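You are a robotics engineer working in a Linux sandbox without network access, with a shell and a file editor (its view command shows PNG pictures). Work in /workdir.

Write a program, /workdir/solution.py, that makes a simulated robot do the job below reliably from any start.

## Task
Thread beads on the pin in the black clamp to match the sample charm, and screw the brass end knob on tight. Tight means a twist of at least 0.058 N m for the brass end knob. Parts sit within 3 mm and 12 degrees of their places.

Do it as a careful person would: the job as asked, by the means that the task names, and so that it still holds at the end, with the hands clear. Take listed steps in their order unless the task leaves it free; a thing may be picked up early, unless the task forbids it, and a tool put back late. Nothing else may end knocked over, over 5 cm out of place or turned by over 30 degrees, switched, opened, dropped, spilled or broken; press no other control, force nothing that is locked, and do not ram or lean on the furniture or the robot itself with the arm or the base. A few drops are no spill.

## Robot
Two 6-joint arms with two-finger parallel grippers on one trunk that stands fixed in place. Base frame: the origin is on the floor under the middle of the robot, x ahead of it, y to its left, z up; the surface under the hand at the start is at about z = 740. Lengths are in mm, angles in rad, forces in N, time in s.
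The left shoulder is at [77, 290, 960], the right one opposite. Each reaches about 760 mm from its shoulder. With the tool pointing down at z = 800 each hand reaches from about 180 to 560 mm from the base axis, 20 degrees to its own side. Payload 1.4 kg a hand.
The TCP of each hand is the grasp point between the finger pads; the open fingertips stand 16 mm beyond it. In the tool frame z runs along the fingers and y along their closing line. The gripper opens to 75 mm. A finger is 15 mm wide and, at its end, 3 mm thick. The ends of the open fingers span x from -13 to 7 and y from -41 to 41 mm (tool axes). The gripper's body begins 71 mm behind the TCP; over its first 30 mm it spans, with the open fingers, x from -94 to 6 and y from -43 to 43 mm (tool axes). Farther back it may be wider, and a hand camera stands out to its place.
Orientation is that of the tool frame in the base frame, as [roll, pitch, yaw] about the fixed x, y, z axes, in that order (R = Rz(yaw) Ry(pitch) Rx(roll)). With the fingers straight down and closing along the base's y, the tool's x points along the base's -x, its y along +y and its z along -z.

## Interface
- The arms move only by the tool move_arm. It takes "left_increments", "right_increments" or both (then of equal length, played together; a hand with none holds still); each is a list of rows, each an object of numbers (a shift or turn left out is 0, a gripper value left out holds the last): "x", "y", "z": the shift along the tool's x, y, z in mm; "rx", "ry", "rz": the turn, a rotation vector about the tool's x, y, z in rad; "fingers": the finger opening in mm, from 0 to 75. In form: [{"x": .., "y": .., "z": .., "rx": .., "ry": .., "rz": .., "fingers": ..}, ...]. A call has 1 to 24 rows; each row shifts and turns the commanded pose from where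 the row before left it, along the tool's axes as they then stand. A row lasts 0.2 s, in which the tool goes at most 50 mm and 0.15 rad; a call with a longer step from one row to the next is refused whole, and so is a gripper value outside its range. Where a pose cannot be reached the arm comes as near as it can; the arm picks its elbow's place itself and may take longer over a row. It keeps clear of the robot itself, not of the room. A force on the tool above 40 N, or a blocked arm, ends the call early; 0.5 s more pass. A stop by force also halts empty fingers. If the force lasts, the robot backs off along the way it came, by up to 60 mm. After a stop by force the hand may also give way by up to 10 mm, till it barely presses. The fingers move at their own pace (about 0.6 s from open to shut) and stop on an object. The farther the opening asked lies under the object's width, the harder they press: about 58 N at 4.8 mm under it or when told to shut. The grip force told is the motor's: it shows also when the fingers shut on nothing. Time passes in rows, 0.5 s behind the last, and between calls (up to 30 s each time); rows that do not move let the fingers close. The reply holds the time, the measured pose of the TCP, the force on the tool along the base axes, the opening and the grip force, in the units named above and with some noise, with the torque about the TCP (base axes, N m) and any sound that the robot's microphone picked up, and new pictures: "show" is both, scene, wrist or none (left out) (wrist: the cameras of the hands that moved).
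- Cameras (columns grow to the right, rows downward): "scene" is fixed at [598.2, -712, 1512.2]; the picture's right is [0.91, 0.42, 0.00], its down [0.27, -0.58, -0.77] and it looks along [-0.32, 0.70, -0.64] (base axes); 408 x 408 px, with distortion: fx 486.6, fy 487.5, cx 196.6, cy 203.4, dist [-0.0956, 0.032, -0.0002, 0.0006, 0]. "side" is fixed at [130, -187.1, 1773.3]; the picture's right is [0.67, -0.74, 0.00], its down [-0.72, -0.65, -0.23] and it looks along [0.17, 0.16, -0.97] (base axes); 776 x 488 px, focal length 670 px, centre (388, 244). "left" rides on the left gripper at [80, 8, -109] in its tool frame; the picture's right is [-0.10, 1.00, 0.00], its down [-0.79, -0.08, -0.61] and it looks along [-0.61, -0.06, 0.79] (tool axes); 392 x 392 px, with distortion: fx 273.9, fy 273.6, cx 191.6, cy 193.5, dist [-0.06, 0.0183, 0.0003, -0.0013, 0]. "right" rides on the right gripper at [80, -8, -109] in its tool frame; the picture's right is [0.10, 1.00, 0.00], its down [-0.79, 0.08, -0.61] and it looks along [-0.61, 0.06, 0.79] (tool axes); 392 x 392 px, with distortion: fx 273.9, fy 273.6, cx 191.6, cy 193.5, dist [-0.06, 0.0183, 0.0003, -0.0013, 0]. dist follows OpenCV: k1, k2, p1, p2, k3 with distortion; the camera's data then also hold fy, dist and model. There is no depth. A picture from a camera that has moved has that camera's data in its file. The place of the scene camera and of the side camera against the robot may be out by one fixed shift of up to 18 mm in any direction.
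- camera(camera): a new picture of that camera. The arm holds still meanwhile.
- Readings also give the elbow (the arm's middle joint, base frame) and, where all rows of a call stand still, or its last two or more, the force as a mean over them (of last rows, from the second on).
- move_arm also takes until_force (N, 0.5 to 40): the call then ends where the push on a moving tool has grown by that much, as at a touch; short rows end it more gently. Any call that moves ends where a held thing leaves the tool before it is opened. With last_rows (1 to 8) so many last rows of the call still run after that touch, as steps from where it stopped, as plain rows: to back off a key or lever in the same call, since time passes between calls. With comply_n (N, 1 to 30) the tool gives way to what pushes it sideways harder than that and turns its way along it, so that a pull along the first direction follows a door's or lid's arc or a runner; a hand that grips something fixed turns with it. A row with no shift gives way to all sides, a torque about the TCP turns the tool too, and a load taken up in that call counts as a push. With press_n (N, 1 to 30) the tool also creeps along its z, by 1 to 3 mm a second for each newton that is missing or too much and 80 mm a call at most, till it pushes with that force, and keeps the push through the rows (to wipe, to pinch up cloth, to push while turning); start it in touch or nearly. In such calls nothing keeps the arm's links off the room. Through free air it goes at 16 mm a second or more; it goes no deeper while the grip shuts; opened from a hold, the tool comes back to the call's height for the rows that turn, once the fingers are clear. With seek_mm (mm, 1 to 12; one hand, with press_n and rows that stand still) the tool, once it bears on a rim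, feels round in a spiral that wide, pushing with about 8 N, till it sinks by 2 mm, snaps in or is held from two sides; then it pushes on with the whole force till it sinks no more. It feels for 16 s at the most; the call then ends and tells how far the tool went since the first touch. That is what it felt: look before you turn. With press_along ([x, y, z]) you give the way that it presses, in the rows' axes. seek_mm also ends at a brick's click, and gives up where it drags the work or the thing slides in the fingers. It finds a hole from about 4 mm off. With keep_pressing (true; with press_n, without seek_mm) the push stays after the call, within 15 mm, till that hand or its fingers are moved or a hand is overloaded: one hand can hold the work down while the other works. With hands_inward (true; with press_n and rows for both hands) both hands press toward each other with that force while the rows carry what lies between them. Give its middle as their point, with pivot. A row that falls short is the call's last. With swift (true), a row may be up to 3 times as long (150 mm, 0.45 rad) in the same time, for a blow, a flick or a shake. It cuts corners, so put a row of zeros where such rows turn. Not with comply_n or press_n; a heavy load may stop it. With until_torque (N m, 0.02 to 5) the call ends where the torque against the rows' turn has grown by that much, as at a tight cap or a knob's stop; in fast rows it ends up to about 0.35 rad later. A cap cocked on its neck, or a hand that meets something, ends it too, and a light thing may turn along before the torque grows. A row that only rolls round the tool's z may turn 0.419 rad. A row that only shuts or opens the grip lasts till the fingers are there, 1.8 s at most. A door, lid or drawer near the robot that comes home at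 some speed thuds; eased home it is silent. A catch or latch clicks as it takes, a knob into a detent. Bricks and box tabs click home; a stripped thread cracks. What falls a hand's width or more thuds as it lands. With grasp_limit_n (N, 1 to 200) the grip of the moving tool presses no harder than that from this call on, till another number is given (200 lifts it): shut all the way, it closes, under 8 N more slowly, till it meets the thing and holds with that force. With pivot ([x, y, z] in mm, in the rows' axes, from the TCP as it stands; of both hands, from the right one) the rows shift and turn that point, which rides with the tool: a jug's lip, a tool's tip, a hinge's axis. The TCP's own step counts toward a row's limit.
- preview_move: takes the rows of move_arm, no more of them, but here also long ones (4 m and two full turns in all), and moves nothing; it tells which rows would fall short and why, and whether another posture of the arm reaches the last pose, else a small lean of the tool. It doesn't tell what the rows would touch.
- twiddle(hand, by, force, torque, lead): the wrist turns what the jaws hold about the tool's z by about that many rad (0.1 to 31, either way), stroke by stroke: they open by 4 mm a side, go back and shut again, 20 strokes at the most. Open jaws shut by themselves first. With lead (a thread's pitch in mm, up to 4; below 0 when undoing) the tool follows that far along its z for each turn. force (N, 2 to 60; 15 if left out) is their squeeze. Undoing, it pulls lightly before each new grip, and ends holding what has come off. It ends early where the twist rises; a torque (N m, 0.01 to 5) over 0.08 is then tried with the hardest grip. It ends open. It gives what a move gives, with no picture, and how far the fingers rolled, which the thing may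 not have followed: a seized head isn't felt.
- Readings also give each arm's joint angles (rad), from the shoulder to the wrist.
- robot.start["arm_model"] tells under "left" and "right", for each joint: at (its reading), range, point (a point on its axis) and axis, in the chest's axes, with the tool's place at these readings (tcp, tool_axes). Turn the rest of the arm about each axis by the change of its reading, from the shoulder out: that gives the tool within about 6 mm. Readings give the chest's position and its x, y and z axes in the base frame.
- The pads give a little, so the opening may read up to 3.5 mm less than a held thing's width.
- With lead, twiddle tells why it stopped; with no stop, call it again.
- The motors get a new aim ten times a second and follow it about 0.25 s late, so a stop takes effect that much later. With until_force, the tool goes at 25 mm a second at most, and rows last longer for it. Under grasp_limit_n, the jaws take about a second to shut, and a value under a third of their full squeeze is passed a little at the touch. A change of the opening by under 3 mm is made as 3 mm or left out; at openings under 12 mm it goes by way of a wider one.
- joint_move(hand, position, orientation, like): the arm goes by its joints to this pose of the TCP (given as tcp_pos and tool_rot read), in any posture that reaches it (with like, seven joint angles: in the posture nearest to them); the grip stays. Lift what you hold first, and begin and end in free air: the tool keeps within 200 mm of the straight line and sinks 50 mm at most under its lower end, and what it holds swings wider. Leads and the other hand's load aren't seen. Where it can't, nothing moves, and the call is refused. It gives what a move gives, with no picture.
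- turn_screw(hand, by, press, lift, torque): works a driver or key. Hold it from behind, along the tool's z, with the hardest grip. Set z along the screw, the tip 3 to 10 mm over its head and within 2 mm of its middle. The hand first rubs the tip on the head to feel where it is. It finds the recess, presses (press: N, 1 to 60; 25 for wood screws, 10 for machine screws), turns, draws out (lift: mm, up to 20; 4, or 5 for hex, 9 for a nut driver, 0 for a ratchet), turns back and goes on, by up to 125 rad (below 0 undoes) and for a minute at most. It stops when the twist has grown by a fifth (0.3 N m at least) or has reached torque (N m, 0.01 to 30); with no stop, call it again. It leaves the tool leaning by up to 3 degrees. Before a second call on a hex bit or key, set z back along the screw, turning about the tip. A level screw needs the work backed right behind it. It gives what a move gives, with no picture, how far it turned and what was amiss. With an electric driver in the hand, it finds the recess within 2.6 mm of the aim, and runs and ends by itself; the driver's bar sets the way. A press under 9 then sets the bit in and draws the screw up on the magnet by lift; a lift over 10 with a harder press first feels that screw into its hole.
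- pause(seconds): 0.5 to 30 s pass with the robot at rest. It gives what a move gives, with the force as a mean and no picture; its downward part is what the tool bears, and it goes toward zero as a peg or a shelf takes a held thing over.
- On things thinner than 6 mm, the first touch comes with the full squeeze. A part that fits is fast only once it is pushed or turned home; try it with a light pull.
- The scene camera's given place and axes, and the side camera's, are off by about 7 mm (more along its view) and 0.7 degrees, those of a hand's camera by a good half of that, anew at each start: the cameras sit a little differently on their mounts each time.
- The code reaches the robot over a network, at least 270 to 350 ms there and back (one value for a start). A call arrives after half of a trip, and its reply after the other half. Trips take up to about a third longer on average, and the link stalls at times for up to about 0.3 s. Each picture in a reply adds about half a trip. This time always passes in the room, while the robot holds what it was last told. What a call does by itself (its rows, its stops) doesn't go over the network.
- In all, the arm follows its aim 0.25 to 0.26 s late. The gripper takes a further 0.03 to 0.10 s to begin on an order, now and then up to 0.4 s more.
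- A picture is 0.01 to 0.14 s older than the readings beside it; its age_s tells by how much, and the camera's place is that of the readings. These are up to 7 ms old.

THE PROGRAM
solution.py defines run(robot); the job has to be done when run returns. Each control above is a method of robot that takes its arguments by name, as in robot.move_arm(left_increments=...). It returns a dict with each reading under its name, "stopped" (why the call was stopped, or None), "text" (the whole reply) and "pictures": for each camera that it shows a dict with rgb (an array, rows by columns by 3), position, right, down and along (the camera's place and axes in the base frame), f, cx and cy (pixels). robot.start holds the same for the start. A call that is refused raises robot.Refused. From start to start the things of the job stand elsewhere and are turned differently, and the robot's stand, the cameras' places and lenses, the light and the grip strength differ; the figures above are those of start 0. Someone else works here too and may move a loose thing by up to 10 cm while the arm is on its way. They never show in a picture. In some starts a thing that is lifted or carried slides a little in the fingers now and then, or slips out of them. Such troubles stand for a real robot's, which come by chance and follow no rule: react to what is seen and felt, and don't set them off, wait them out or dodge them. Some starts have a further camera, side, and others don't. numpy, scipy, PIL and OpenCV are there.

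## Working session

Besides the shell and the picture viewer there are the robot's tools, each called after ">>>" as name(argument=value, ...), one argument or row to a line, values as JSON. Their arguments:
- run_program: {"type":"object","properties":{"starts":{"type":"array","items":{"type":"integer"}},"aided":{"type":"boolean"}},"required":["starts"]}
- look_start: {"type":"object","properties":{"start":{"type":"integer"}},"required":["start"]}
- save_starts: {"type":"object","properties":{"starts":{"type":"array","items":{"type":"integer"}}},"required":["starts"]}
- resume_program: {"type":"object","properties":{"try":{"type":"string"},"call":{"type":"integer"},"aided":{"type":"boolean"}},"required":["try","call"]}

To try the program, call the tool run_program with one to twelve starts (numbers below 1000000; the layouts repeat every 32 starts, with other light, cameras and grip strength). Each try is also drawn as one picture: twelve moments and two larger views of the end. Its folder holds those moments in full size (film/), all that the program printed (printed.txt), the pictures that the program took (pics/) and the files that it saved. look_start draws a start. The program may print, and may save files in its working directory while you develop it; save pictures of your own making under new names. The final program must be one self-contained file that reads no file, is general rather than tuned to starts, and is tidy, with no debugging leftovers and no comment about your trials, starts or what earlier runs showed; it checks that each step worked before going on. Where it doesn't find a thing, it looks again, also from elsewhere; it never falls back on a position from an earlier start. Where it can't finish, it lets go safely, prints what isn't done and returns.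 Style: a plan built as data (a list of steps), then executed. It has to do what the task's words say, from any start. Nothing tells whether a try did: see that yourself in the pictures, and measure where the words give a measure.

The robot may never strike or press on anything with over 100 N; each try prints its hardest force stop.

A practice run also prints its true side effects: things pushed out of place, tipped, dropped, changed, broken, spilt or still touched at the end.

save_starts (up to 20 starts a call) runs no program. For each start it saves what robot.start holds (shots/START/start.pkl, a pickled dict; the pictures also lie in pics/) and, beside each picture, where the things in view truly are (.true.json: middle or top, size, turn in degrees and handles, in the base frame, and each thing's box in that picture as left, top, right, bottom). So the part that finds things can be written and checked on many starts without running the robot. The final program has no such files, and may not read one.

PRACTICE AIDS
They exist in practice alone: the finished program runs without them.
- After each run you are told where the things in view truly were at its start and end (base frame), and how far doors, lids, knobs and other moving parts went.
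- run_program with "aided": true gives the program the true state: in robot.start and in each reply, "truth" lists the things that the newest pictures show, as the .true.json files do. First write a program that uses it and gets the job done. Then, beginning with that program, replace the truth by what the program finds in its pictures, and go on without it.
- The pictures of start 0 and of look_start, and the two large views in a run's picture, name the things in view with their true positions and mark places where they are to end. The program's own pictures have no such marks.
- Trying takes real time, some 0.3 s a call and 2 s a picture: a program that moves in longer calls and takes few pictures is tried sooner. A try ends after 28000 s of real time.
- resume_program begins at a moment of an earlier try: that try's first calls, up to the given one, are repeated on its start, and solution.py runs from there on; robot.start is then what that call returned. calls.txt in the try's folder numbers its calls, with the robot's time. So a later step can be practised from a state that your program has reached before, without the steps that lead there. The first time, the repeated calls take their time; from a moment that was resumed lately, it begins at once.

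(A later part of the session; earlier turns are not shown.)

```bash
cd /workdir; cat src/h_hand.py
```

```text
# ---------------------------------------------------------------- handling a part

LIGHT, FIRM = 20.0, 40.0     # squeezes
GAP = 9.0            # between the pin's tip and a part that is being lined up
say = print


def shares(yaw, *allowed):
    """The matrix that maps an error to its share of what is allowed along yaw, across it and upward."""
    return turn(2, yaw).T / np.array(allowed)[:, None]


def lowest_fingertip(arm):
    place, axes = arm.pose()
    return place[2] + (np.vstack(hand_pieces(round(arm.opening))[:2]) @ axes[2]).min()


def identify(world, part, views):
    """Learn a lying part's shape, axes and place from pictures of it, leaving out those that disagree."""
    spots = {view: colour_spot(view, part.colour, part.middle, 14) for view in views}
    views = [view for view in views if spots[view][1] > 0.1]
    while len(views) >= 2:
        shape, axes, places, fault = recognise(views, [moved_to(view, part.middle, spots[view][0]) for view in views],
                                               part.colour, BEAD_SHAPES + (KNOB,) * (part.colour == "gold"))
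        height = world.floor(part.middle[None])[0] + rest_height(shape, axes)
        middle, misses = meet(views, places, np.r_[part.middle[:2], height], (10, 10, 0.5))
        say("identify", views[0].arm.name, part.colour, shape.name, middle, "tilt %.0f fault %.2f" % (np.degrees(np.arccos(axes[2, 2])), fault), misses)
        if fault < 0.45 and misses.max() < 3 + 0.5 * len(views):
            part.shape, part.axes, part.middle = shape, axes, middle
            return
        del views[misses.argmax()]
    raise Missing(f"the {part.colour} part is no longer where it was")


def sight(arm, part, span, spread):
    """Correct a lying part's place by one more picture; returns by how much."""
    view = arm.look()
    pixel, fill = colour_spot(view, part.colour, part.middle, span)
    if fill < 0.1:
        raise Missing(f"the {part.colour} part is no longer where it was")
    place, fault = place_in(view, part.shape, moved_to(view, part.middle, pixel), part.axes, 5, part.colour)
    before = part.middle
    part.middle = meet([view], [place], part.middle, spread)[0]
    say(" sight", part.middle - before, "fill %.2f fault %.2f" % (fill, fault))
    return np.linalg.norm(part.middle - before)


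def touch_down(arm, middle, held):
    """Lower the tool point held toward middle till the hand, or what it holds, bears on the ground."""
    for rise in (4, -3, -8):
        arm.settle(middle + rise * UP - 5 * arm.sinking_way(held) * (1, 1, 0), held, (1.5, 1.5, 2.5), tries=4)
        if not arm.sink(11, held):
            return
    raise Trouble("the fingers find no ground")


def centre_on(grip, lowest):
    """Bring the open fingers' middle onto the part, which lies between them already, but not below lowest."""
    arm, part = grip.arm, grip.part
    for _ in range(4):
        goal = np.r_[part.middle[:2], max(part.middle[2], lowest)]
        ok = arm.settle(goal, grip.held, shares(grip.yaw, 1.3, 0.3, 1.1), tries=12)
        sight(arm, part, 4, (1, 1, 2))
        miss = shares(grip.yaw, 2, 0.5, 2.5) @ (part.middle - arm.point(grip.held))
        say(" at", ok, miss * (2, 0.5, 2.5))
        if np.abs(miss).max() < 1:
            return
    if (np.abs(miss) > (1.7, 4, 1.7)).any():
        raise Trouble(f"the fingers do not get round the {part.colour} part")


def squared(axes):
    """A cube's axes in the tool frame once the pads lie flat on it."""
    normal = axes[:, np.abs(axes[1]).argmax()]
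    return Rotation.from_rotvec(np.cross(normal, (0, np.sign(normal[1]), 0))).as_matrix() @ axes


def grasp(grip):
    """From over the part: bring the fingers round it and shut them."""
    arm, part = grip.arm, grip.part
    if sight(arm, part, 14, (4, 4, 1.5)) > 7:
        raise Trouble(f"the {part.colour} part has been moved, and may have rolled over")
    for rise in (18, 7):
        arm.line(part.middle + rise * UP, grip.axes, grip.held, step=8)
        sight(arm, part, 6, (2, 2, 0.7))
    touch_down(arm, part.middle, grip.held)
    height = lowest_fingertip(arm) + rest_height(part.shape, part.axes)
    say(" touch %.1f" % (height - part.middle[2]), turn(2, grip.yaw).T @ (arm.point(grip.held) - part.middle), arm.reading("mean force"))
    if abs(height - part.middle[2]) < 12:
        part.middle = np.r_[part.middle[:2], height]
        sight(arm, part, 12, (2.5, 2.5, 1.2))
    if abs(height - part.middle[2]) > 4:
        raise Trouble("the fingers bear on something")
    centre_on(grip, height - 0.8)
    place, axes = arm.pose()
    grip.held, grip.part_axes = (part.middle - place) @ axes * (1, 0, 1), axes.T @ part.axes
    if part.shape is CUBE:
        grip.part_axes = squared(grip.part_axes)
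    width = arm.fingers(0, FIRM if part.shape is KNOB else (LIGHT + FIRM) / 2)
    say(" width", width, arm.reading("grasp_force"))
    if abs(width - part.shape.width + 0.8) > 2.5:
        raise Trouble(f"the fingers did not close on the {part.colour} part as they should")


def check_hold(grip, view, is_new=False):
    """See how the part sits between the fingers; returns its place. In a hold that is not new, a slide must show clearly."""
    part, (place, axes) = grip.part, grip.arm.pose(view.joints)
    if grip.arm.reading("width") < part.shape.width - 4:
        raise Trouble(f"the {part.colour} part has slipped from the fingers")
    middle = place + axes @ grip.held
    (seen, fault), (slid, slid_fault) = (place_in(view, part.shape, middle, axes @ grip.part_axes, span, part.colour)
                                         for span in (0, 10))
    seen = slid if slid_fault < (fault if is_new else min(fault - 0.08, 0.6 * fault)) else seen
    say(" hold", grip.held, (seen - middle) @ axes, "fault %.2f %.2f" % (fault, slid_fault))
    grip.held = (seen - place) @ axes
    return seen


class Lineup:
    """One hand holds a part over the pin; its own camera shows the error across, the other hand's the error along."""

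    def __init__(self, world, grip, yaw):
        self.world, self.grip, self.yaw, self.arm = world, grip, yaw, grip.arm
        self.watcher = world.other(grip.arm)
        self.leeway = 0.55 if grip.part.shape is KNOB else 0.9      # half of what the hole forgives
        level = aim(yaw, grip.pitch)
        self.axes = along(level @ grip.part_axes[:, 2]).T @ level
        self.tip = self.watched_tip = np.r_[world.pin, PIN_TIP]     # as each of the two arms reckons

    def stand_off(self):
        """Hold the part well over the tip, and forget what was measured."""
        self.tip = self.watched_tip = np.r_[self.world.pin, PIN_TIP]
        start = self.arm.point(self.grip.mouth)
        if start[2] < PIN_TIP + GAP:
            self.arm.line(np.r_[start[:2], PIN_TIP + 2 * GAP], self.axes, self.grip.mouth, step=8)
        self.arm.line(self.tip + 2 * GAP * UP, self.axes, self.grip.mouth, step=8)
        self.arm.settle(self.tip + 2 * GAP * UP, self.grip.mouth, (3, 3, 3))

    def watch_from(self, angle):
        self.watcher.follow(self.world.route_to_view(self.watcher, self.tip + 10 * UP, self.yaw + self.arm.side * angle,
                                                     deg(40), 170, latitude=deg(18)))

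    def tip_in(self, view, tip, covered):
        """The tip's place in a picture; of a tip that may be covered by so many mm, only the place sideways."""
        foot = np.r_[tip[:2], tip[2] + self.world.stack_top - PIN_TIP]
        if covered is not None and tip[2] - covered < foot[2] + 3:
            return tip
        seen, clarity = pin_tip_in(view, tip - (covered or 0) * UP, foot, 12 if covered is None else 5)
        say("  pin", view.arm.name, seen - tip, "clarity %.2f" % clarity)
        if covered is None:
            return seen
        across = unit(np.cross(seen - view.camera()[0], UP))
        return tip + across * (across @ (seen - tip)) if clarity > 0.3 else tip

    def measure(self, covered=None):
        """Learn from both hands' pictures where the tip is for the holding arm; returns whether they showed it clearly."""
        grip = self.grip
        own, side = self.arm.look(), self.watcher.look()
        middle = check_hold(grip, own)
        tip, self.watched_tip = self.tip_in(own, self.tip, covered), self.tip_in(side, self.watched_tip, covered)
        way = unit((tip - own.camera()[0]) * (1, 1, covered is None))
        shift, (place, axes) = self.watched_tip - tip, self.arm.pose(own.joints)
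        near = max(hand_pieces(round(self.arm.opening))[:2], key=lambda finger: finger.mean(0) @ axes.T @ (side.camera()[0] - middle))
        hidden = np.zeros(side.light.shape, np.uint8)
        fill_hull(hidden, side.project(place + shift + near @ axes.T), 1)
        (far, high), score = seen_aside(side, grip.part, middle + shift, axes @ grip.part_axes, way, grown(hidden, 2),
                                        4.0 if covered else 1.5)
        self.tip = tip - far * way - high * UP
        say(" measure far %.2f high %.2f score %.2f" % (far, high, score), "tip", self.tip, "miss", self.miss())
        return score > 0.33

    def miss(self):
        """From where the mouth would get by sinking to the tip: along the yaw, across it; and the gap."""
        gap = self.arm.point(self.grip.mouth)[2] - self.tip[2]
        landing = self.arm.point(self.grip.mouth) + gap * self.arm.sinking_way(self.grip.mouth)
        return np.r_[(self.tip - landing) @ turn(2, self.yaw)[:, :2], gap]

    def line_up(self, offset):
        """Bring the mouth to where sinking takes it onto the tip, but for an offset along and across the yaw.

        Returns whether it got near enough there to try.
        """
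        arm, grip = self.arm, self.grip
        if not self.measure():
            return False
        for _ in range(6):
            way = arm.sinking_way(grip.mouth)
            slant = np.eye(3) + np.outer(way * (1, 1, 0), UP)
            arm.settle(self.tip + turn(2, self.yaw)[:, :2] @ offset - GAP * way, grip.mouth,
                       shares(self.yaw, 0.4, 0.25, 2.5) @ slant, tries=16)
            if not self.measure(covered=0):
                return False
            if np.hypot(*(self.miss()[:2] + offset)) < self.leeway:
                break
        return np.hypot(*(self.miss()[:2] + offset)) < 3 * self.leeway

    def enter(self, depth):
        """Sink onto the pin; returns whether the tip is now in the hole, which it enters by depth."""
        self.arm.sink(self.miss()[2] + depth + 1, self.grip.mouth)
        say(" DOWN %.1f" % -self.miss()[2], self.arm.reading("mean force"))
        if self.grip.part.shape is not KNOB:
            return -self.miss()[2] > 0.65 * depth and self.is_caught()
        self.measure(covered=max(-self.miss()[2], 0) + 3)
        offset = (self.tip - self.arm.point(self.grip.mouth)) @ turn(2, self.yaw)
        say(" SUNK", offset)
        return (0.65 * depth < offset[2] < depth + 4 and np.hypot(*offset[:2]) < 4) or self.draws_pin()

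    def is_caught(self):
        """Whether the pin stays in the middle of a bead that is nudged aside, as it does not if they merely look in line."""
        arm, mouth = self.arm, self.grip.mouth
        start, across = arm.point(mouth), unit(np.cross(self.tip - arm.camera()[0], UP))
        arm.settle(start + 5 * across, mouth, shares(self.yaw, 2, 0.8, 2), tries=3)
        view = arm.look()
        apart = across @ (check_hold(self.grip, view) - self.tip_in(view, self.tip, 3 - self.miss()[2]))
        say(" NUDGED %.1f apart %.1f" % (across @ (arm.point(mouth) - start), apart), arm.reading("mean force"))
        arm.settle(start, mouth, (1.5, 1.5, 2), tries=3)
        return abs(apart) < 3

    def draws_pin(self):
        """Whether the beads follow a small lift, as they do once the knob's thread has caught; if so, lower them again."""
        arm, mouth = self.arm, self.grip.mouth
        before, start = self.watcher.look(), arm.point(mouth)
        arm.settle(start + 6 * UP, mouth, (2, 2, 1))
        rise = rise_between(before, self.watcher.look(), self.watched_tip + (self.world.stack_top - 25 - PIN_TIP) * UP)
        say(" LIFT %.1f rise %.1f" % (arm.point(mouth)[2] - start[2], rise))
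        if arm.point(mouth)[2] - start[2] - rise > 2.5:
            return False
        arm.settle(start + 2 * UP, mouth, (1.5, 1.5, 1))
        arm.sink(4, mouth)
        return True


# ---------------------------------------------------------------- screwing

BEARING_DOWN = deg([0, 0.4, 0.2, 0, 0, 0])      # so that the knob never draws the pin out of its clamp


def swing(stroke, middle, held, start, end, bias=0.0):
    """Turn the hand from one yaw to another about the upright through middle."""
    yaws = np.linspace(start, end, int(abs(end - start) / deg(7)) + 2)[1:]
    stroke.arm.follow(stroke.arm.solve(middle, aim(yaws, stroke.pitch), held), bias=bias)


def swing_back(stroke, knob, rise):
    """Take the open fingers back to the stroke's start, and measure the knob on the pin from both its ends."""
    views = [stroke.arm.look()]
    swing(stroke, knob.middle + rise * UP, KNOB_HOLD, stroke.end, stroke.start)
    views.append(stroke.arm.look())
    pixels, fills = zip(*(colour_spot(view, knob.colour, knob.middle, 14) for view in views))
    if min(fills) < 0.2:
        raise Trouble("the knob is not on the pin")
    places = [place_in(view, KNOB, moved_to(view, knob.middle, pixel), knob.axes, 5, knob.colour)[0]
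              for view, pixel in zip(views, pixels)]
    knob.middle, misses = meet(views, places, knob.middle, (6, 6, 1))
    say(" knob", knob.middle, "miss %.1f" % misses.max())


def read_twist(arm, count):
    """The torque on the hand about the upright, as a mean of several readings."""
    twists = [arm.reading("wrist_torque")[2]]
    for _ in range(count - 1):
        arm.send([{}])
        twists.append(arm.reading("wrist_torque")[2])
    say("  twists", twists)
    return np.mean(twists)


def idle_twist(stroke, knob):
    """The twist that the arm's own friction shows at the end of a stroke with open fingers."""
    swing(stroke, knob.middle, KNOB_HOLD, stroke.start, stroke.end, BEARING_DOWN)
    return read_twist(stroke.arm, 12)


def turn_knob(stroke, knob, squeeze):
    """With the open fingers round the knob: shut them, turn it and let go; returns the twist read at the end."""
    arm = stroke.arm
    arm.settle(knob.middle, KNOB_HOLD, shares(stroke.start, 2.5, 1.8, 2))
    place, axes = arm.pose()
    held = (knob.middle - place) @ axes * (1, 0, 1)
    say(" regrip", turn(2, stroke.start).T @ (knob.middle - arm.point(KNOB_HOLD)))
    width = arm.fingers(0, squeeze)
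    if abs(width - KNOB.width) > 2.5:
        raise Trouble("the fingers did not close on the knob as they should")
    force = arm.reading("grasp_force")
    swing(stroke, arm.point(held), held, stroke.start, stroke.end, BEARING_DOWN)
    twist = read_twist(arm, 4)
    say(" STROKE w %.1f %.1f f %.1f" % (width, arm.reading("width"), force), "twist", arm.reading("wrist_torque"), "lag", np.degrees(arm.command - arm.joints), arm.point(held) - knob.middle, arm.reading("mean force"), arm.reply.get("sound"))
    arm.fingers(KNOB_OPENING)
    return twist
```

```bash
cd /workdir; cat src/k_job.py
```

```text
# ---------------------------------------------------------------- the job

PARKED = deg([20, -2, 5, -8, 0, 0])
SURVEY = ((200, 170, -15, 0), (230, 290, 0, 0), (420, 300, 25, 8), (620, 290, -20, 0), (630, 110, 25, -8),
          (470, 140, -35, 0), (630, 20, 10, 0), (560, -40, -10, 0), (380, 10, 15, -10), (300, -90, 20, 0),
          (210, -30, 5, 0), (200, 60, -10, 10), (300, 130, 35, 0))     # x, y, swing and roll of each look
TRIES = ((0, 0, 0), (9, -2, 0), (-5, 2, 0),       # at the pin: degrees that the watching hand moves round,
         (4, 0, 0), (14, 0, -2), (-2, 0, 2))      # and leeways by which the aim is shifted along and across
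TIGHT = 0.058               # N m
TWIST_DOUBT = 0.02          # of the twist as it is read
STROKES = 70
ATTEMPTS = 6


class Job:
    """The steps of the job. Each checks its result, raises Trouble if it fails, and may then be tried again."""

    def __init__(self, robot):
        self.arms = [Arm(robot, name) for name in SIDES]
        self.world = World(self.arms)
        self.random = np.random.default_rng(0)
        self.beads = []             # the sample's colours and shapes, from the bottom up
        self.grip = None            # of a part that must not be dropped
        self.lost_at = WORK_AREA.mean(0)
        self.is_retry = False

    # moving and looking

    def park(self, arm):
        goal = PARKED * (arm.side, 1, 1, 1, 1, 1)
        if np.abs(arm.joints - goal).max() > deg(4):
            arm.follow(self.world.route(arm, goal))

    def go(self, arm, goal, without=()):
        """Take one arm to joint readings by a clear way, the other one being parked."""
        self.park(self.world.other(arm))
        arm.follow(self.world.route(arm, goal, without))

    def look(self, arm, target, swing, pitch, distance, aside=0.0):
        """A picture of target; from a little elsewhere when a step is tried again."""
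        self.park(self.world.other(arm))
        yaw = heading(arm, target) + swing + self.is_retry * deg(self.random.uniform(-25, 25))
        arm.follow(self.world.route_to_view(arm, target, yaw, pitch, distance, aside))
        return arm.look()

    def look_round(self, target, swings, pitch, distance, arm=None):
        """Pictures of target from several sides, by the arm that gets the best ones."""
        def cost(arm):
            return np.linalg.norm(target - shoulder(arm.side)) / 100 + sum(
                next(self.world.viewpoints(arm, target, heading(arm, target) + swing, pitch, distance), (None, np.inf))[1]
                for swing in swings)

        arm = arm or min(self.arms, key=cost)
        return [self.look(arm, target, swing, pitch, distance) for swing in swings]

    def look_over(self, arm, near, within):
        """Pictures of the table from above, as far as it lies within so many mm of near."""
        views = []
        for x, y, swing, aside in np.array(SURVEY) * (1, arm.side, arm.side, arm.side):
            if np.hypot(x - near[0], y - near[1]) < within:
                with suppress(NoWay):
                    views.append(self.look(arm, np.array([x, y, TABLE]), deg(swing), deg(-12), 330, deg(aside)))
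        return views

    def withdraw(self, arm):
        """Open the fingers and lift the hand clear of what is round it."""
        place, axes = arm.pose()
        if arm.reading("width") < KNOB_OPENING - 3:
            arm.fingers(max(arm.reading("width") + 14, KNOB_OPENING))
        over_pin = self.world.pin is not None and np.linalg.norm(place[:2] - self.world.pin) < 35
        clear = PIN_TIP + 45 if over_pin else TABLE + 55
        if place[2] < clear - 5:
            arm.line(np.r_[place[:2], clear], axes, step=10)
        if arm.reading("width") < WIDE - 2:
            arm.fingers(WIDE)

    # finding parts

    def inspect(self, part):
        """Look at a part from several sides to learn its shape, its axes and its place."""
        views = self.look_round(part.middle, deg([-50, 0, 50]), deg(5), 170)
        identify(self.world, part, views)
        if part.shape is KNOB or not part.is_upright:
            views += self.look_round(part.middle, deg([100, 35, -35, -100]), deg(25), 170, views[0].arm)
            identify(self.world, part, views)

    def locate(self, colour, shape):
        """The loose part of this colour and shape, freshly inspected."""
        def oddness(part):
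            return (part.shape is not shape, (part.yellowness < 0.65) != (shape is KNOB) and colour == "gold",
                    part.middle[2] > BOARD + 5, -part.size)

        world = self.world
        for within in (0, 230, np.inf):
            world.find_parts([view for arm in self.arms for view in self.look_over(arm, self.lost_at, within)])
            for part in sorted((part for part in world.parts if part.colour == colour), key=oddness):
                if part.shape in (None, shape) or within == np.inf:
                    try:
                        self.inspect(part)
                    except Missing:
                        self.lost_at = part.middle[:2]
                        world.parts.remove(part)
                        continue
                    if part.shape is shape:
                        return part
        raise Trouble(f"no {colour} {shape.name} part is to be found")

    # handling parts

    def pick(self, grip):
        arm, part = grip.arm, grip.part
        part.tried.append(grip)
        self.park(self.world.other(arm))
        arm.fingers(grip.opening)
        self.go(arm, arm.solve(part.middle + HOVER * UP, grip.axes, grip.held), without=(part,))
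        grasp(grip)
        self.world.parts.remove(part)
        self.grip = grip
        arm.line(arm.point(grip.held) + HOVER * UP, grip.axes, grip.held, step=10)
        check_hold(grip, arm.look(), is_new=True)

    def put_down(self, grip):
        """Stand the held part on a free spot of the table, as upright as the hand can turn it."""
        arm, part = grip.arm, grip.part
        berth, cost = best_berth(grip, berths(self.world, part))
        if cost == np.inf:
            raise Trouble("there is no place to put the part down")
        axes = aim(berth.yaw, berth.pitch)
        middle = np.r_[berth.spot, TABLE + rest_height(part.shape, axes @ grip.part_axes)]
        say(" berth", berth.spot, np.degrees([berth.yaw, berth.pitch]), "tilt %.0f" % np.degrees(np.arccos((axes @ grip.part_axes)[2, 2])))
        self.go(arm, arm.solve(middle + HOVER * UP, axes, grip.held))
        check_hold(grip, arm.look())
        arm.line(middle + 7 * UP, axes, grip.held, step=8)
        touch_down(arm, middle, grip.held)
        self.grip = None
        part.middle, part.tried = np.r_[arm.point(grip.held)[:2], middle[2]], []
        self.world.parts.append(part)
        self.withdraw(arm)

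    def fetch(self, colour, shape):
        """Take a part so that it can be set on the pin; one that lies ill for that is first put down elsewhere."""
        for _ in range(5):
            part = self.locate(colour, shape)
            grip = grip_for_pin(self.world, part) if part.is_upright else None
            self.pick(grip or grip_for_table(self.world, part))
            if grip:
                return grip
            self.put_down(self.grip)
        raise Trouble(f"the {colour} part cannot be stood up within reach")

    def set_on_pin(self, grip, depth):
        """Line the held part's hole up with the pin, and lower it till the pin is depth deep in it."""
        arm, world = grip.arm, self.world
        lineup = Lineup(world, grip, pin_yaw(world, arm, grip.part.shape, grip.pitch, grip.held)[0])
        self.go(arm, arm.solve(lineup.tip + HOVER * UP, lineup.axes, grip.mouth))
        lineup.stand_off()
        for angle, *shift in TRIES:
            try:
                lineup.watch_from(WATCH + deg(angle))
            except NoWay:
                continue
            if lineup.line_up(lineup.leeway * np.array(shift)) and lineup.enter(depth):
                self.grip = None
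                self.park(lineup.watcher)
                return lineup
            lineup.stand_off()
        raise Trouble("the pin does not go into the hole")

    def is_threaded(self, colour, shape):
        """Whether a bead hides the pin where the next one belongs."""
        middle = np.r_[self.world.pin, self.world.stack_top + shape.below]
        views = self.look_round(middle, deg([-20, 20]), deg(35), 200)
        say(" threaded?", [round(bare_pin(view, middle), 2) for view in views], [front_colours(view, middle) for view in views])
        return all(bare_pin(view, middle) < 0.8 or front_colours(view, middle)[COLOURS.index(colour)] > 0.75 for view in views)

    def knob_on_pin(self):
        """The knob, if it sits on the pin's tip."""
        top = np.r_[self.world.pin, PIN_TIP + 2]
        views = self.look_round(top, deg([-30, 30]), deg(30), 200)
        pixels, fills = zip(*(colour_spot(view, "gold", top, 14) for view in views))
        say(" knob on pin?", fills)
        if min(fills) < 0.25:
            return None
        middle = meet(views, [moved_to(view, top, pixel) for view, pixel in zip(views, pixels)], top, (5, 5, 3))[0]
        return Part("gold", middle, shape=KNOB, axes=np.eye(3))

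    def read_column(self, spot):
        """The beads of the charm that stands at spot."""
        views = self.look_round(np.r_[spot, (COLLAR + SAMPLE_TOP) / 2], deg([-45, -15, 15, 45]), deg(35), 210)
        return read_charm(views, np.r_[spot, SAMPLE_TOP - KNOB.above])

    # the steps

    def get_ready(self):
        for arm in self.arms:
            arm.jump(arm.joints)
            place, axes = arm.pose()
            if place[2] < SAMPLE_TOP + 60:
                arm.line(np.r_[place[:2], SAMPLE_TOP + 75], aim(np.arctan2(-axes[0, 1], axes[1, 1]), deg(5)))
            self.withdraw(arm)

    def survey(self):
        """Look over the table with both hands, learn the arms' errors and find the things."""
        world, views = self.world, []
        world.pin = world.sample = None
        for arm in self.arms:
            own = self.look_over(arm, self.lost_at, np.inf)
            arm.table_tint = table_tint(own)
            views += own
        calibrate(self.arms, views, lambda blob: True)
        world.find_fixtures(views)
        calibrate(self.arms, views, world.is_loose, (7, 5, 4, 3, 3))
        world.find_fixtures(views)
        world.find_boards(views)
        world.find_bare_spots(views)
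        world.find_parts(views)

    def read_sample(self):
        self.beads = self.read_column(self.world.sample)
        say("sample", [(colour, shape.name) for colour, shape in self.beads])
        if not 0 < PIN_TIP - COLLAR - sum(shape.below + shape.above for _, shape in self.beads) < 12:
            raise Trouble("the beads read off the sample would not fill the pin")

    def make_way(self):
        """Put elsewhere those parts, needed later, to which the threaded beads would bar the way."""
        world, needed = self.world, [*self.beads[1:], ("gold", KNOB)]
        for part in [part for part in world.parts if np.linalg.norm(part.middle[:2] - world.pin) < 100]:
            with suppress(Trouble):
                self.inspect(part)
            if (part.colour, part.shape) in needed and is_barred(world, part):
                self.pick(grip_for_table(world, part))
                self.put_down(self.grip)

    def thread(self, colour, shape):
        world = self.world
        if not (self.is_retry and self.is_threaded(colour, shape)):
            grip = self.fetch(colour, shape)
            lineup = self.set_on_pin(grip, 10)
            depth = min(PIN_TIP - world.stack_top - 7, 55)
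            grip.arm.line(lineup.tip - depth * UP, lineup.axes, grip.mouth, step=8)
            grip.arm.fingers(shape.width + 22)
            self.withdraw(grip.arm)
            if not self.is_threaded(colour, shape):
                raise Trouble("the bead is not on the pin")
        world.stack_top += shape.below + shape.above

    def seat_knob(self):
        """The knob on the pin's tip, where it is put unless it is there."""
        knob = self.knob_on_pin() if self.is_retry else None
        if knob is None:
            grip = self.fetch("gold", KNOB)
            self.set_on_pin(grip, 3.5)
            self.withdraw(grip.arm)
            knob = self.knob_on_pin()
        if knob is None:
            raise Trouble("the knob did not stay on the pin")
        return knob

    def surround(self, knob):
        """Bring a hand's open fingers round the knob on the pin, at the start of the stroke that is returned."""
        for arm in self.arms:
            self.park(arm)
        stroke = best_stroke(self.world)
        arm = stroke.arm
        arm.fingers(KNOB_OPENING)
        self.go(arm, arm.solve(knob.middle + 25 * UP, aim(stroke.end, stroke.pitch), KNOB_HOLD), without=("pin",))
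        swing_back(stroke, knob, 25)
        for rise in (12, 1):
            arm.line(knob.middle + rise * UP, aim(stroke.start, stroke.pitch), KNOB_HOLD, step=6)
            sight(arm, knob, 8, (2, 2, 1))
        return stroke

    def screw_on_knob(self):
        """Run the knob down in long, light strokes; once it resists, go on in short, firm ones till three read as tight."""
        knob = self.seat_knob()
        long = self.surround(knob)
        short = replace(long, start=min(long.start, long.end + deg(40)))
        idle, twist, firm = idle_twist(long, knob), 0.0, 0
        for _ in range(STROKES):
            stroke, squeeze = (short, FIRM) if twist > 0.6 * TIGHT else (long, LIGHT)
            swing_back(stroke, knob, 0)
            twist = turn_knob(stroke, knob, squeeze) - idle
            firm = firm + 1 if stroke is short and twist > TIGHT + TWIST_DOUBT else 0
            say(" twist %.3f idle %.3f" % (twist, idle))
            if firm == 3:
                self.withdraw(stroke.arm)
                return
        raise Trouble("the knob does not get tight")

    def check_charm(self):
        if self.read_column(self.world.pin) != self.beads:
            raise Trouble("the charm does not look like the sample")

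    def clear_hands(self):
        for arm in self.arms:
            self.withdraw(arm)
            self.park(arm)

    def recover(self):
        """After trouble: put down what is held, and take the hands away."""
        for arm in self.arms:
            with suppress(Trouble):
                arm.halt()
        if self.grip:
            arm, part = self.grip.arm, self.grip.part
            place, axes = arm.pose()
            self.lost_at = place[:2]
            with suppress(Trouble):
                if arm.reading("width") > part.shape.width - 4:
                    arm.line(place + 25 * UP, axes, step=8)
                    self.put_down(self.grip)
            self.grip = None
        for action, arm in itertools.product((self.withdraw, self.park), self.arms):
            with suppress(Trouble):
                action(arm)


# ---------------------------------------------------------------- the plan

@dataclass
class Step:
    name: str
    action: Callable
    arguments: tuple = ()


def preparation(job):
    return [Step("get the hands ready", job.get_ready),
            Step("find the things on the table", job.survey),
            Step("read the sample charm", job.read_sample)]


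def assembly(job):
    return [Step("move parts out from behind the pin", job.make_way),
            *(Step(f"thread the {colour} {shape.name} bead", job.thread, (colour, shape)) for colour, shape in job.beads),
            Step("screw the end knob on tight", job.screw_on_knob),
            Step("compare the charm with the sample", job.check_charm),
            Step("take the hands clear", job.clear_hands)]


def execute(job, plan):
    """Carry out the steps in order; returns the names of those left undone."""
    for index, step in enumerate(plan):
        for attempt in range(ATTEMPTS):
            job.is_retry = attempt > 0
            try:
                step.action(*step.arguments)
                break
            except Exception as trouble:
                print(f"Trouble at the step '{step.name}': {trouble}.")
                say("TROUBLE", step.name, trouble)
                job.recover()
        else:
            return [step.name for step in plan[index:]]
    return []


def run(robot):
    job = Job(robot)
    undone = execute(job, preparation(job))
    undone = undone + ["make the charm"] if undone else execute(job, assembly(job))
    print("Not done: " + "; ".join(undone) + "." if undone else "The charm matches the sample and its knob is tight.")
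```

```bash
sleep 100; tail -n 30 /tmp/dry_*.txt; cat /workdir/solution.py
```

```text
==> /tmp/dry_16.txt <==
16 [515 120] | r44(0.2) >-28@360,-120 t2 l24(0.3) | l24(0.8) | l24(0.0) | l24(0.2) | l36(2.6) | l36(1.2) | l24(1.0) | | | 36s

==> /tmp/dry_17.txt <==
17 [565 -30] l48(8.2) >44@420,90 t4 | r40(1.2) | r40(1.1) | r40(0.0) | r40(0.3) | l44(1.3) | r40(0.3) | r40(0.8) | | | 27s

==> /tmp/dry_18.txt <==
18 [515 -80] | r28(0.3) | r28(0.8) | r36(1.4) | r36(0.9) | r24(0.9) | r28(0.3) | r44(3.8) >-28@360,-300 t103 r-28(2.0) >44@360,-300 t32 r4(0.0) >36@360,90 t0 r28(0.7) | | | 49s

==> /tmp/dry_5.txt <==
5 [515 -30] | r32(0.3) | r36(1.2) | r32(0.0) | l36(0.4) | r40(1.3) | r40(0.5) | r40(1.9) >-28@360,-270 t31 r8(0.1) >-24@360,-270 t1 r28(0.8) | | | 34s
import sys; sys.path.insert(0,'/workdir/dev'); import full
def run(robot): full.run_logged(robot)
```

>>> run_program(
  starts=[112,114,98,100,102,103,106,110],
  aided=true,
)

```text
start 112: the program ran to its end; ended at 2325 s after 1382 calls; force stops 0; side effects: none; picture: runs/028_start112/film.png
truly, at the start (base frame, mm): red round bead middle [626.0, -125.0, 750.0], turned 24.0 degrees; cream cube bead middle [383.0, 281.0, 748.0], turned -10.0 degrees; teal barrel bead middle [420.0, -117.0, 751.0], turned -110.0 degrees; yellow round bead middle [361.0, 43.0, 749.0], turned -49.0 degrees; blue cube bead middle [589.0, 207.0, 748.0], turned 64.0 degrees; cream round bead middle [578.0, -29.0, 757.0], turned 72.0 degrees; brass end knob middle [431.0, 102.0, 748.0], turned -16.0 degrees; red cube bead middle [437.0, 261.0, 756.0], turned -90.0 degrees; charm pin middle [515.0, 120.0, 826.0], turned -90.0 degrees; teal round bead middle [485.0, 261.0, 757.0], turned -90.0 degrees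; pale bead board middle [485.0, 285.0, 747.0], turned -90.0 degrees; short bearing block middle [545.0, -432.0, 766.0], turned -90.0 degrees; short bearing block middle [545.0, -477.0, 766.0], turned -90.0 degrees; tall bearing block middle [545.0, -522.0, 771.0], turned -90.0 degrees; bearing cap middle [545.0, -387.0, 754.0], turned -90.0 degrees; tall bearing block middle [545.0, -567.0, 771.0], turned -90.0 degrees
truly, at the end (base frame, mm): red round bead middle [514.0, 120.0, 791.0], turned -88.0 degrees; cream cube bead middle [515.0, 120.0, 809.0], turned -48.0 degrees; teal barrel bead middle [514.0, 120.0, 828.0], turned -113.0 degrees; yellow round bead middle [514.0, 120.0, 848.0], turned -76.0 degrees; blue cube bead middle [514.0, 120.0, 866.0], turned 28.0 degrees; cream round bead middle [514.0, 120.0, 883.0], turned 163.0 degrees; brass end knob middle [515.0, 120.0, 901.0], turned 180.0 degrees; red cube bead middle [437.0, 261.0, 756.0], turned -90.0 degrees; teal round bead middle [485.0, 261.0, 757.0], turned -90.0 degrees; pale bead board middle [485.0, 285.0, 747.0], turned -90.0 degrees; short bearing block middle [545.0, -432.0, 766.0], turned -90.0 degrees; bearing cap middle [545.0, -387.0, 754.0], turned -90.0 degrees; bearing cap middle [545.0, -342.0, 754.0], turned -90.0 degrees; short bearing block middle [545.0, -477.0, 766.0], turned -90.0 degrees; tall bearing block middle [545.0, -522.0, 771.0], turned -90.0 degrees; tall bearing block middle [545.0, -567.0, 771.0], turned -90.0 degrees
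Trouble at the step 'thread the cream round bead': the cream part has been moved, and may have rolled over.
undone [] t=2325 cpu=98

start 114: the program ran to its end; ended at 2532 s after 1429 calls; force stops 0; side effects: none; picture: runs/028_start114/film.png
truly, at the start (base frame, mm): red round bead middle [432.0, -3.0, 749.0], turned 39.0 degrees; cream cube bead middle [399.0, -101.0, 748.0], turned 39.0 degrees; teal barrel bead middle [611.0, -42.0, 751.0], turned 79.0 degrees; yellow round bead middle [612.0, -84.0, 749.0], turned 131.0 degrees; blue cube bead middle [353.0, -146.0, 748.0], turned 101.0 degrees; cream round bead middle [456.0, -354.0, 749.0], turned -136.0 degrees; brass end knob middle [491.0, -125.0, 749.0], turned -21.0 degrees; blue barrel bead middle [485.0, -221.0, 759.0], turned -90.0 degrees; red cube bead middle [437.0, 61.0, 756.0], turned -90.0 degrees; dark bead board middle [485.0, -245.0, 747.0], turned -90.0 degrees; charm pin middle [515.0, -80.0, 826.0], turned -90.0 degrees; teal round bead middle [485.0, 61.0, 757.0], turned -90.0 degrees; pale bead board middle [485.0, 85.0, 747.0], turned -90.0 degrees; sample charm middle [654.0, 44.0, 825.0], turned -67.0 degrees
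truly, at the end (base frame, mm): red round bead middle [516.0, -80.0, 791.0], turned 37.0 degrees; cream cube bead middle [515.0, -81.0, 809.0], turned 61.0 degrees; teal barrel bead middle [516.0, -80.0, 828.0], turned 143.0 degrees; yellow round bead middle [515.0, -80.0, 848.0], turned 114.0 degrees; blue cube bead middle [515.0, -80.0, 866.0], turned 147.0 degrees; cream round bead middle [515.0, -81.0, 883.0], turned -59.0 degrees; brass end knob middle [515.0, -80.0, 901.0], turned -163.0 degrees; blue barrel bead middle [485.0, -221.0, 759.0], turned -90.0 degrees; dark bead board middle [485.0, -245.0, 747.0], turned -90.0 degrees; bearing cap middle [545.0, -542.0, 754.0], turned -90.0 degrees; bearing cap middle [545.0, -587.0, 754.0], turned -90.0 degrees; charm pin middle [515.0, -80.0, 826.0], turned -91.0 degrees
Trouble at the step 'thread the teal barrel bead': the teal part is no longer where it was.
Trouble at the step 'screw the end knob on tight': the gold part cannot be stood up within reach.
undone [] t=2532 cpu=117

start 98: the program ran to its end; ended at 1556 s after 928 calls; force stops 0; side effects: none; picture: runs/028_start98/film.png
truly, at the start (base frame, mm): red round bead middle [493.0, 34.0, 749.0], turned 100.0 degrees; cream cube bead middle [499.0, 298.0, 748.0], turned 127.0 degrees; teal barrel bead middle [228.0, -73.0, 751.0], turned 10.0 degrees; yellow round bead middle [526.0, 127.0, 749.0], turned 47.0 degrees; blue cube bead middle [536.0, 78.0, 748.0], turned -109.0 degrees; cream round bead middle [403.0, -145.0, 749.0], turned 40.0 degrees; brass end knob middle [594.0, 87.0, 748.0], turned -36.0 degrees; charm pin middle [415.0, 120.0, 826.0], turned -90.0 degrees; red cube bead middle [337.0,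 261.0, 756.0], turned -90.0 degrees; teal round bead middle [385.0, 261.0, 757.0], turned -90.0 degrees; blue barrel bead middle [385.0, -21.0, 759.0], turned -90.0 degrees; dark bead board middle [385.0, -45.0, 747.0], turned -90.0 degrees; pale bead board middle [385.0, 285.0, 747.0], turned -90.0 degrees; sample charm middle [513.0, 215.0, 825.0], turned -91.0 degrees; bearing cap middle [445.0, -342.0, 754.0], turned -90.0 degrees; bearing cap middle [445.0, -387.0, 754.0], turned -90.0 degrees
truly, at the end (base frame, mm): red round bead middle [414.0, 120.0, 791.0], turned 56.0 degrees; cream cube bead middle [414.0, 121.0, 809.0], turned 30.0 degrees; teal barrel bead middle [415.0, 121.0, 828.0], turned 37.0 degrees; yellow round bead middle [415.0, 121.0, 848.0], turned 33.0 degrees; blue cube bead middle [414.0, 120.0, 866.0], turned -104.0 degrees; cream round bead middle [414.0, 120.0, 883.0], turned 53.0 degrees; brass end knob middle [415.0, 120.0, 901.0], turned 153.0 degrees; red cube bead middle [337.0, 261.0, 756.0], turned -90.0 degrees; teal round bead middle [385.0, 261.0, 757.0], turned -90.0 degrees; pale bead board middle [385.0, 285.0, 747.0], turned -90.0 degrees; short bearing block middle [445.0, -432.0, 766.0], turned -90.0 degrees; bearing cap middle [445.0, -387.0, 754.0], turned -90.0 degrees; bearing cap middle [445.0, -342.0, 754.0], turned -90.0 degrees; short bearing block middle [445.0, -477.0, 766.0], turned -90.0 degrees; tall bearing block middle [445.0, -522.0, 771.0], turned -90.0 degrees; tall bearing block middle [445.0, -567.0, 771.0], turned -90.0 degrees
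undone [] t=1556 cpu=60

start 100: the program ran to its end; ended at 2015 s after 1206 calls; force stops 0; side effects: none; picture: runs/028_start100/film.png
truly, at the start (base frame, mm): red round bead middle [484.0, -304.0, 749.0], turned 140.0 degrees; cream cube bead middle [650.0, 115.0, 748.0], turned 25.0 degrees; teal barrel bead middle [333.0, -186.0, 751.0], turned 152.0 degrees; yellow round bead middle [448.0, 189.0, 757.0], turned -129.0 degrees; blue cube bead middle [486.0, 52.0, 748.0], turned 66.0 degrees; cream round bead middle [476.0, -108.0, 749.0], turned 175.0 degrees; brass end knob middle [619.0, -158.0, 748.0], turned 61.0 degrees; blue barrel bead middle [485.0, -171.0, 759.0], turned -90.0 degrees; dark bead board middle [485.0, -195.0, 747.0], turned -90.0 degrees; red cube bead middle [365.0, 156.0, 756.0], turned -110.0 degrees; charm pin middle [515.0, -30.0, 826.0], turned -90.0 degrees; pale bead board middle [419.0, 162.0, 747.0], turned -110.0 degrees; teal round bead middle [411.0, 140.0, 757.0], turned -110.0 degrees; bearing cap middle [545.0, -492.0, 754.0], turned -90.0 degrees
truly, at the end (base frame, mm): red round bead middle [515.0, -30.0, 791.0], turned -160.0 degrees; cream cube bead middle [514.0, -30.0, 809.0], turned -74.0 degrees; teal barrel bead middle [514.0, -31.0, 828.0], turned 166.0 degrees; yellow round bead middle [514.0, -30.0, 848.0], turned -178.0 degrees; blue cube bead middle [513.0, -30.0, 866.0], turned 151.0 degrees; cream round bead middle [514.0, -31.0, 883.0], turned -138.0 degrees; brass end knob middle [514.0, -30.0, 901.0], turned -39.0 degrees; red cube bead middle [366.0, 156.0, 756.0], turned -110.0 degrees; pale bead board middle [419.0, 162.0, 747.0], turned -110.0 degrees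; teal round bead middle [411.0, 139.0, 757.0], turned -110.0 degrees; dark bead board middle [485.0, -195.0, 747.0], turned -90.0 degrees; blue barrel bead middle [485.0, -171.0, 759.0], turned -90.0 degrees; bearing cap middle [545.0, -492.0, 754.0], turned -90.0 degrees; bearing cap middle [545.0, -537.0, 754.0], turned -90.0 degrees; short bearing block middle [545.0, -582.0, 766.0], turned -90.0 degrees; short bearing block middle [545.0, -627.0, 766.0], turned -90.0 degrees
Trouble at the step 'thread the cream cube bead': the fingers bear on something.
Trouble at the step 'thread the cream cube bead': the cream part has been moved, and may have rolled over.
Trouble at the step 'thread the cream cube bead': the cream part is no longer where it was.
Trouble at the step 'thread the blue cube bead': the blue part is no longer where it was.
undone [] t=2015 cpu=81

start 102: the program ran to its end; ended at 1958 s after 1147 calls; force stops 0; side effects: none; picture: runs/028_start102/film.png
truly, at the start (base frame, mm): red round bead middle [390.0, 13.0, 749.0], turned 36.0 degrees; cream cube bead middle [288.0, 335.0, 748.0], turned -49.0 degrees; teal barrel bead middle [281.0, -6.0, 751.0], turned 126.0 degrees; yellow round bead middle [263.0, 154.0, 749.0], turned -47.0 degrees; blue cube bead middle [347.0, 139.0, 748.0], turned -51.0 degrees; cream round bead middle [232.0, -107.0, 749.0], turned 35.0 degrees; brass end knob middle [260.0, 78.0, 748.0], turned 162.0 degrees; red cube bead middle [337.0, 211.0, 756.0], turned -90.0 degrees; teal round bead middle [385.0, 211.0, 757.0], turned -90.0 degrees; pale bead board middle [385.0, 235.0, 747.0], turned -90.0 degrees; charm pin middle [415.0, 70.0, 826.0], turned -90.0 degrees; blue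 barrel bead middle [385.0, -71.0, 759.0], turned -90.0 degrees; dark bead board middle [385.0, -95.0, 747.0], turned -90.0 degrees; sample charm middle [517.0, 43.0, 825.0], turned -59.0 degrees
truly, at the end (base frame, mm): red round bead middle [415.0, 70.0, 791.0], turned 55.0 degrees; cream cube bead middle [414.0, 70.0, 809.0], turned -65.0 degrees; teal barrel bead middle [415.0, 71.0, 828.0], turned 137.0 degrees; yellow round bead middle [414.0, 70.0, 848.0], turned -61.0 degrees; blue cube bead middle [413.0, 70.0, 866.0], turned -19.0 degrees; cream round bead middle [413.0, 70.0, 883.0], turned 102.0 degrees; brass end knob middle [414.0, 70.0, 901.0], turned 56.0 degrees; bearing cap middle [445.0, -392.0, 754.0], turned -90.0 degrees; bearing cap middle [445.0, -437.0, 754.0], turned -90.0 degrees; short bearing block middle [445.0, -482.0, 766.0], turned -90.0 degrees; pale bead board middle [385.0, 235.0, 747.0], turned -90.0 degrees; teal round bead middle [385.0, 211.0, 757.0], turned -90.0 degrees; short bearing block middle [445.0, -527.0, 766.0], turned -90.0 degrees; tall bearing block middle [445.0, -572.0, 771.0], turned -90.0 degrees; tall bearing block middle [445.0, -617.0, 771.0], turned -90.0 degrees; wide parts board middle [525.0, -505.0, 748.0], turned -90.0 degrees
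undone [] t=1958 cpu=81

start 103: the program ran to its end; ended at 1761 s after 1029 calls; force stops 0; side effects: none; picture: runs/028_start103/film.png
truly, at the start (base frame, mm): red round bead middle [486.0, 74.0, 749.0], turned -57.0 degrees; cream cube bead middle [461.0, 348.0, 748.0], turned -102.0 degrees; teal barrel bead middle [575.0, -61.0, 751.0], turned 142.0 degrees; yellow round bead middle [421.0, 51.0, 749.0], turned 49.0 degrees; blue cube bead middle [290.0, 59.0, 748.0], turned -87.0 degrees; cream round bead middle [369.0, 187.0, 749.0], turned -23.0 degrees; brass end knob middle [525.0, 134.0, 748.0], turned 129.0 degrees; charm pin middle [415.0, 120.0, 826.0], turned -90.0 degrees; red cube bead middle [337.0, 261.0, 756.0], turned -90.0 degrees; teal round bead middle [385.0, 261.0, 757.0], turned -90.0 degrees; pale bead board middle [385.0, 285.0, 747.0], turned -90.0 degrees; blue barrel bead middle [385.0, -21.0, 759.0], turned -90.0 degrees; dark bead board middle [385.0, -45.0, 747.0], turned -90.0 degrees; sample charm middle [562.0, 218.0, 825.0], turned -87.0 degrees; bearing cap middle [445.0, -342.0, 754.0], turned -90.0 degrees; bearing cap middle [445.0, -387.0, 754.0], turned -90.0 degrees
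truly, at the end (base frame, mm): red round bead middle [415.0, 120.0, 791.0], turned -54.0 degrees; cream cube bead middle [415.0, 120.0, 809.0], turned 123.0 degrees; teal barrel bead middle [414.0, 120.0, 828.0], turned 172.0 degrees; yellow round bead middle [415.0, 119.0, 848.0], turned 31.0 degrees; blue cube bead middle [414.0, 120.0, 866.0], turned -62.0 degrees; cream round bead middle [414.0, 120.0, 883.0], turned -109.0 degrees; brass end knob middle [415.0, 120.0, 901.0], turned -21.0 degrees; red cube bead middle [337.0, 261.0, 756.0], turned -90.0 degrees; teal round bead middle [385.0, 261.0, 757.0], turned -90.0 degrees; pale bead board middle [385.0, 285.0, 747.0], turned -90.0 degrees; short bearing block middle [445.0, -432.0, 766.0], turned -90.0 degrees; bearing cap middle [445.0, -387.0, 754.0], turned -90.0 degrees; bearing cap middle [445.0, -342.0, 754.0], turned -90.0 degrees; short bearing block middle [445.0, -477.0, 766.0], turned -90.0 degrees; tall bearing block middle [445.0, -522.0, 771.0], turned -90.0 degrees; tall bearing block middle [445.0, -567.0, 771.0], turned -90.0 degrees
undone [] t=1761 cpu=84

start 106: the program ran to its end; ended at 1908 s after 1152 calls; force stops 0; side effects: none; picture: runs/028_start106/film.png
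truly, at the start (base frame, mm): red round bead middle [533.0, -207.0, 749.0], turned -143.0 degrees; cream cube bead middle [577.0, 276.0, 748.0], turned 108.0 degrees; teal barrel bead middle [359.0, -194.0, 759.0], turned -170.0 degrees; yellow round bead middle [278.0, 212.0, 749.0], turned 19.0 degrees; blue cube bead middle [401.0, 55.0, 748.0], turned 6.0 degrees; cream round bead middle [335.0, -59.0, 749.0], turned -50.0 degrees; brass end knob middle [529.0, -100.0, 748.0], turned -153.0 degrees; blue barrel bead middle [379.0, -144.0, 759.0], turned -102.0 degrees; dark bead board middle [375.0, -168.0, 747.0], turned -102.0 degrees; charm pin middle [465.0, 20.0, 826.0], turned -90.0 degrees; red cube bead middle [387.0, 161.0, 756.0], turned -90.0 degrees; teal round bead middle [435.0, 161.0, 757.0], turned -90.0 degrees; pale bead board middle [435.0, 185.0, 747.0], turned -90.0 degrees; bearing cap middle [495.0, -442.0, 754.0], turned -90.0 degrees; bearing cap middle [495.0, -487.0, 754.0], turned -90.0 degrees; sample charm middle [589.0, -30.0, 825.0], turned -115.0 degrees
truly, at the end (base frame, mm): red round bead middle [465.0, 19.0, 791.0], turned -86.0 degrees; cream cube bead middle [464.0, 20.0, 809.0], turned 20.0 degrees; teal barrel bead middle [465.0, 20.0, 828.0], turned -146.0 degrees; yellow round bead middle [466.0, 20.0, 848.0], turned 0.0 degrees; blue cube bead middle [465.0, 20.0, 866.0], turned 64.0 degrees; cream round bead middle [465.0, 20.0, 883.0], turned -62.0 degrees; brass end knob middle [465.0, 20.0, 901.0], turned 74.0 degrees; bearing cap middle [495.0, -442.0, 754.0], turned -90.0 degrees; red cube bead middle [387.0, 161.0, 756.0], turned -90.0 degrees; dark bead board middle [375.0, -167.0, 747.0], turned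 -102.0 degrees; bearing cap middle [495.0, -487.0, 754.0], turned -90.0 degrees; blue barrel bead middle [380.0, -144.0, 759.0], turned -102.0 degrees; short bearing block middle [495.0, -532.0, 766.0], turned -90.0 degrees; pale bead board middle [435.0, 185.0, 747.0], turned -90.0 degrees; teal round bead middle [435.0, 161.0, 757.0], turned -90.0 degrees; short bearing block middle [495.0, -577.0, 766.0], turned -90.0 degrees
undone [] t=1908 cpu=71

start 110: the program ran to its end; ended at 2408 s after 1404 calls; force stops 0; side effects: none; picture: runs/028_start110/film.png
truly, at the start (base frame, mm): red round bead middle [371.0, -28.0, 757.0], turned -9.0 degrees; cream cube bead middle [329.0, 239.0, 756.0], turned -69.0 degrees; teal barrel bead middle [284.0, -97.0, 751.0], turned -9.0 degrees; yellow round bead middle [301.0, 323.0, 749.0], turned 119.0 degrees; blue cube bead middle [364.0, 122.0, 748.0], turned -124.0 degrees; cream round bead middle [293.0, 3.0, 757.0], turned 109.0 degrees; brass end knob middle [245.0, -12.0, 756.0], turned -16.0 degrees; charm pin middle [415.0, 70.0, 826.0], turned -90.0 degrees; red cube bead middle [347.0, 198.0, 756.0], turned -88.0 degrees; blue barrel bead middle [296.0, 34.0, 759.0], turned -80.0 degrees; teal round bead middle [394.0, 199.0, 757.0], turned -88.0 degrees; dark bead board middle [300.0, 11.0, 747.0], turned -80.0 degrees; pale bead board middle [394.0, 223.0, 747.0], turned -88.0 degrees; sample charm middle [520.0, 218.0, 825.0], turned -85.0 degrees; bearing cap middle [445.0, -392.0, 754.0], turned -90.0 degrees
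truly, at the end (base frame, mm): red round bead middle [416.0, 70.0, 791.0], turned 95.0 degrees; cream cube bead middle [416.0, 71.0, 809.0], turned -155.0 degrees; teal barrel bead middle [416.0, 71.0, 828.0], turned 12.0 degrees; yellow round bead middle [415.0, 71.0, 848.0], turned -11.0 degrees; blue cube bead middle [415.0, 71.0, 866.0], turned -157.0 degrees; cream round bead middle [415.0, 71.0, 883.0], turned 92.0 degrees; brass end knob middle [415.0, 70.0, 901.0], turned -70.0 degrees; bearing cap middle [445.0, -392.0, 754.0], turned -90.0 degrees; bearing cap middle [445.0, -437.0, 754.0], turned -90.0 degrees; short bearing block middle [445.0, -482.0, 766.0], turned -90.0 degrees; red cube bead middle [347.0, 198.0, 756.0], turned -88.0 degrees; pale bead board middle [394.0, 223.0, 747.0], turned -88.0 degrees; teal round bead middle [395.0, 199.0, 757.0], turned -88.0 degrees; short bearing block middle [445.0, -527.0, 766.0], turned -90.0 degrees; tall bearing block middle [445.0, -572.0, 771.0], turned -90.0 degrees; sample charm middle [520.0, 218.0, 825.0], turned -85.0 degrees
Trouble at the step 'thread the red round bead': the red part is no longer where it was.
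undone [] t=2408 cpu=110
```

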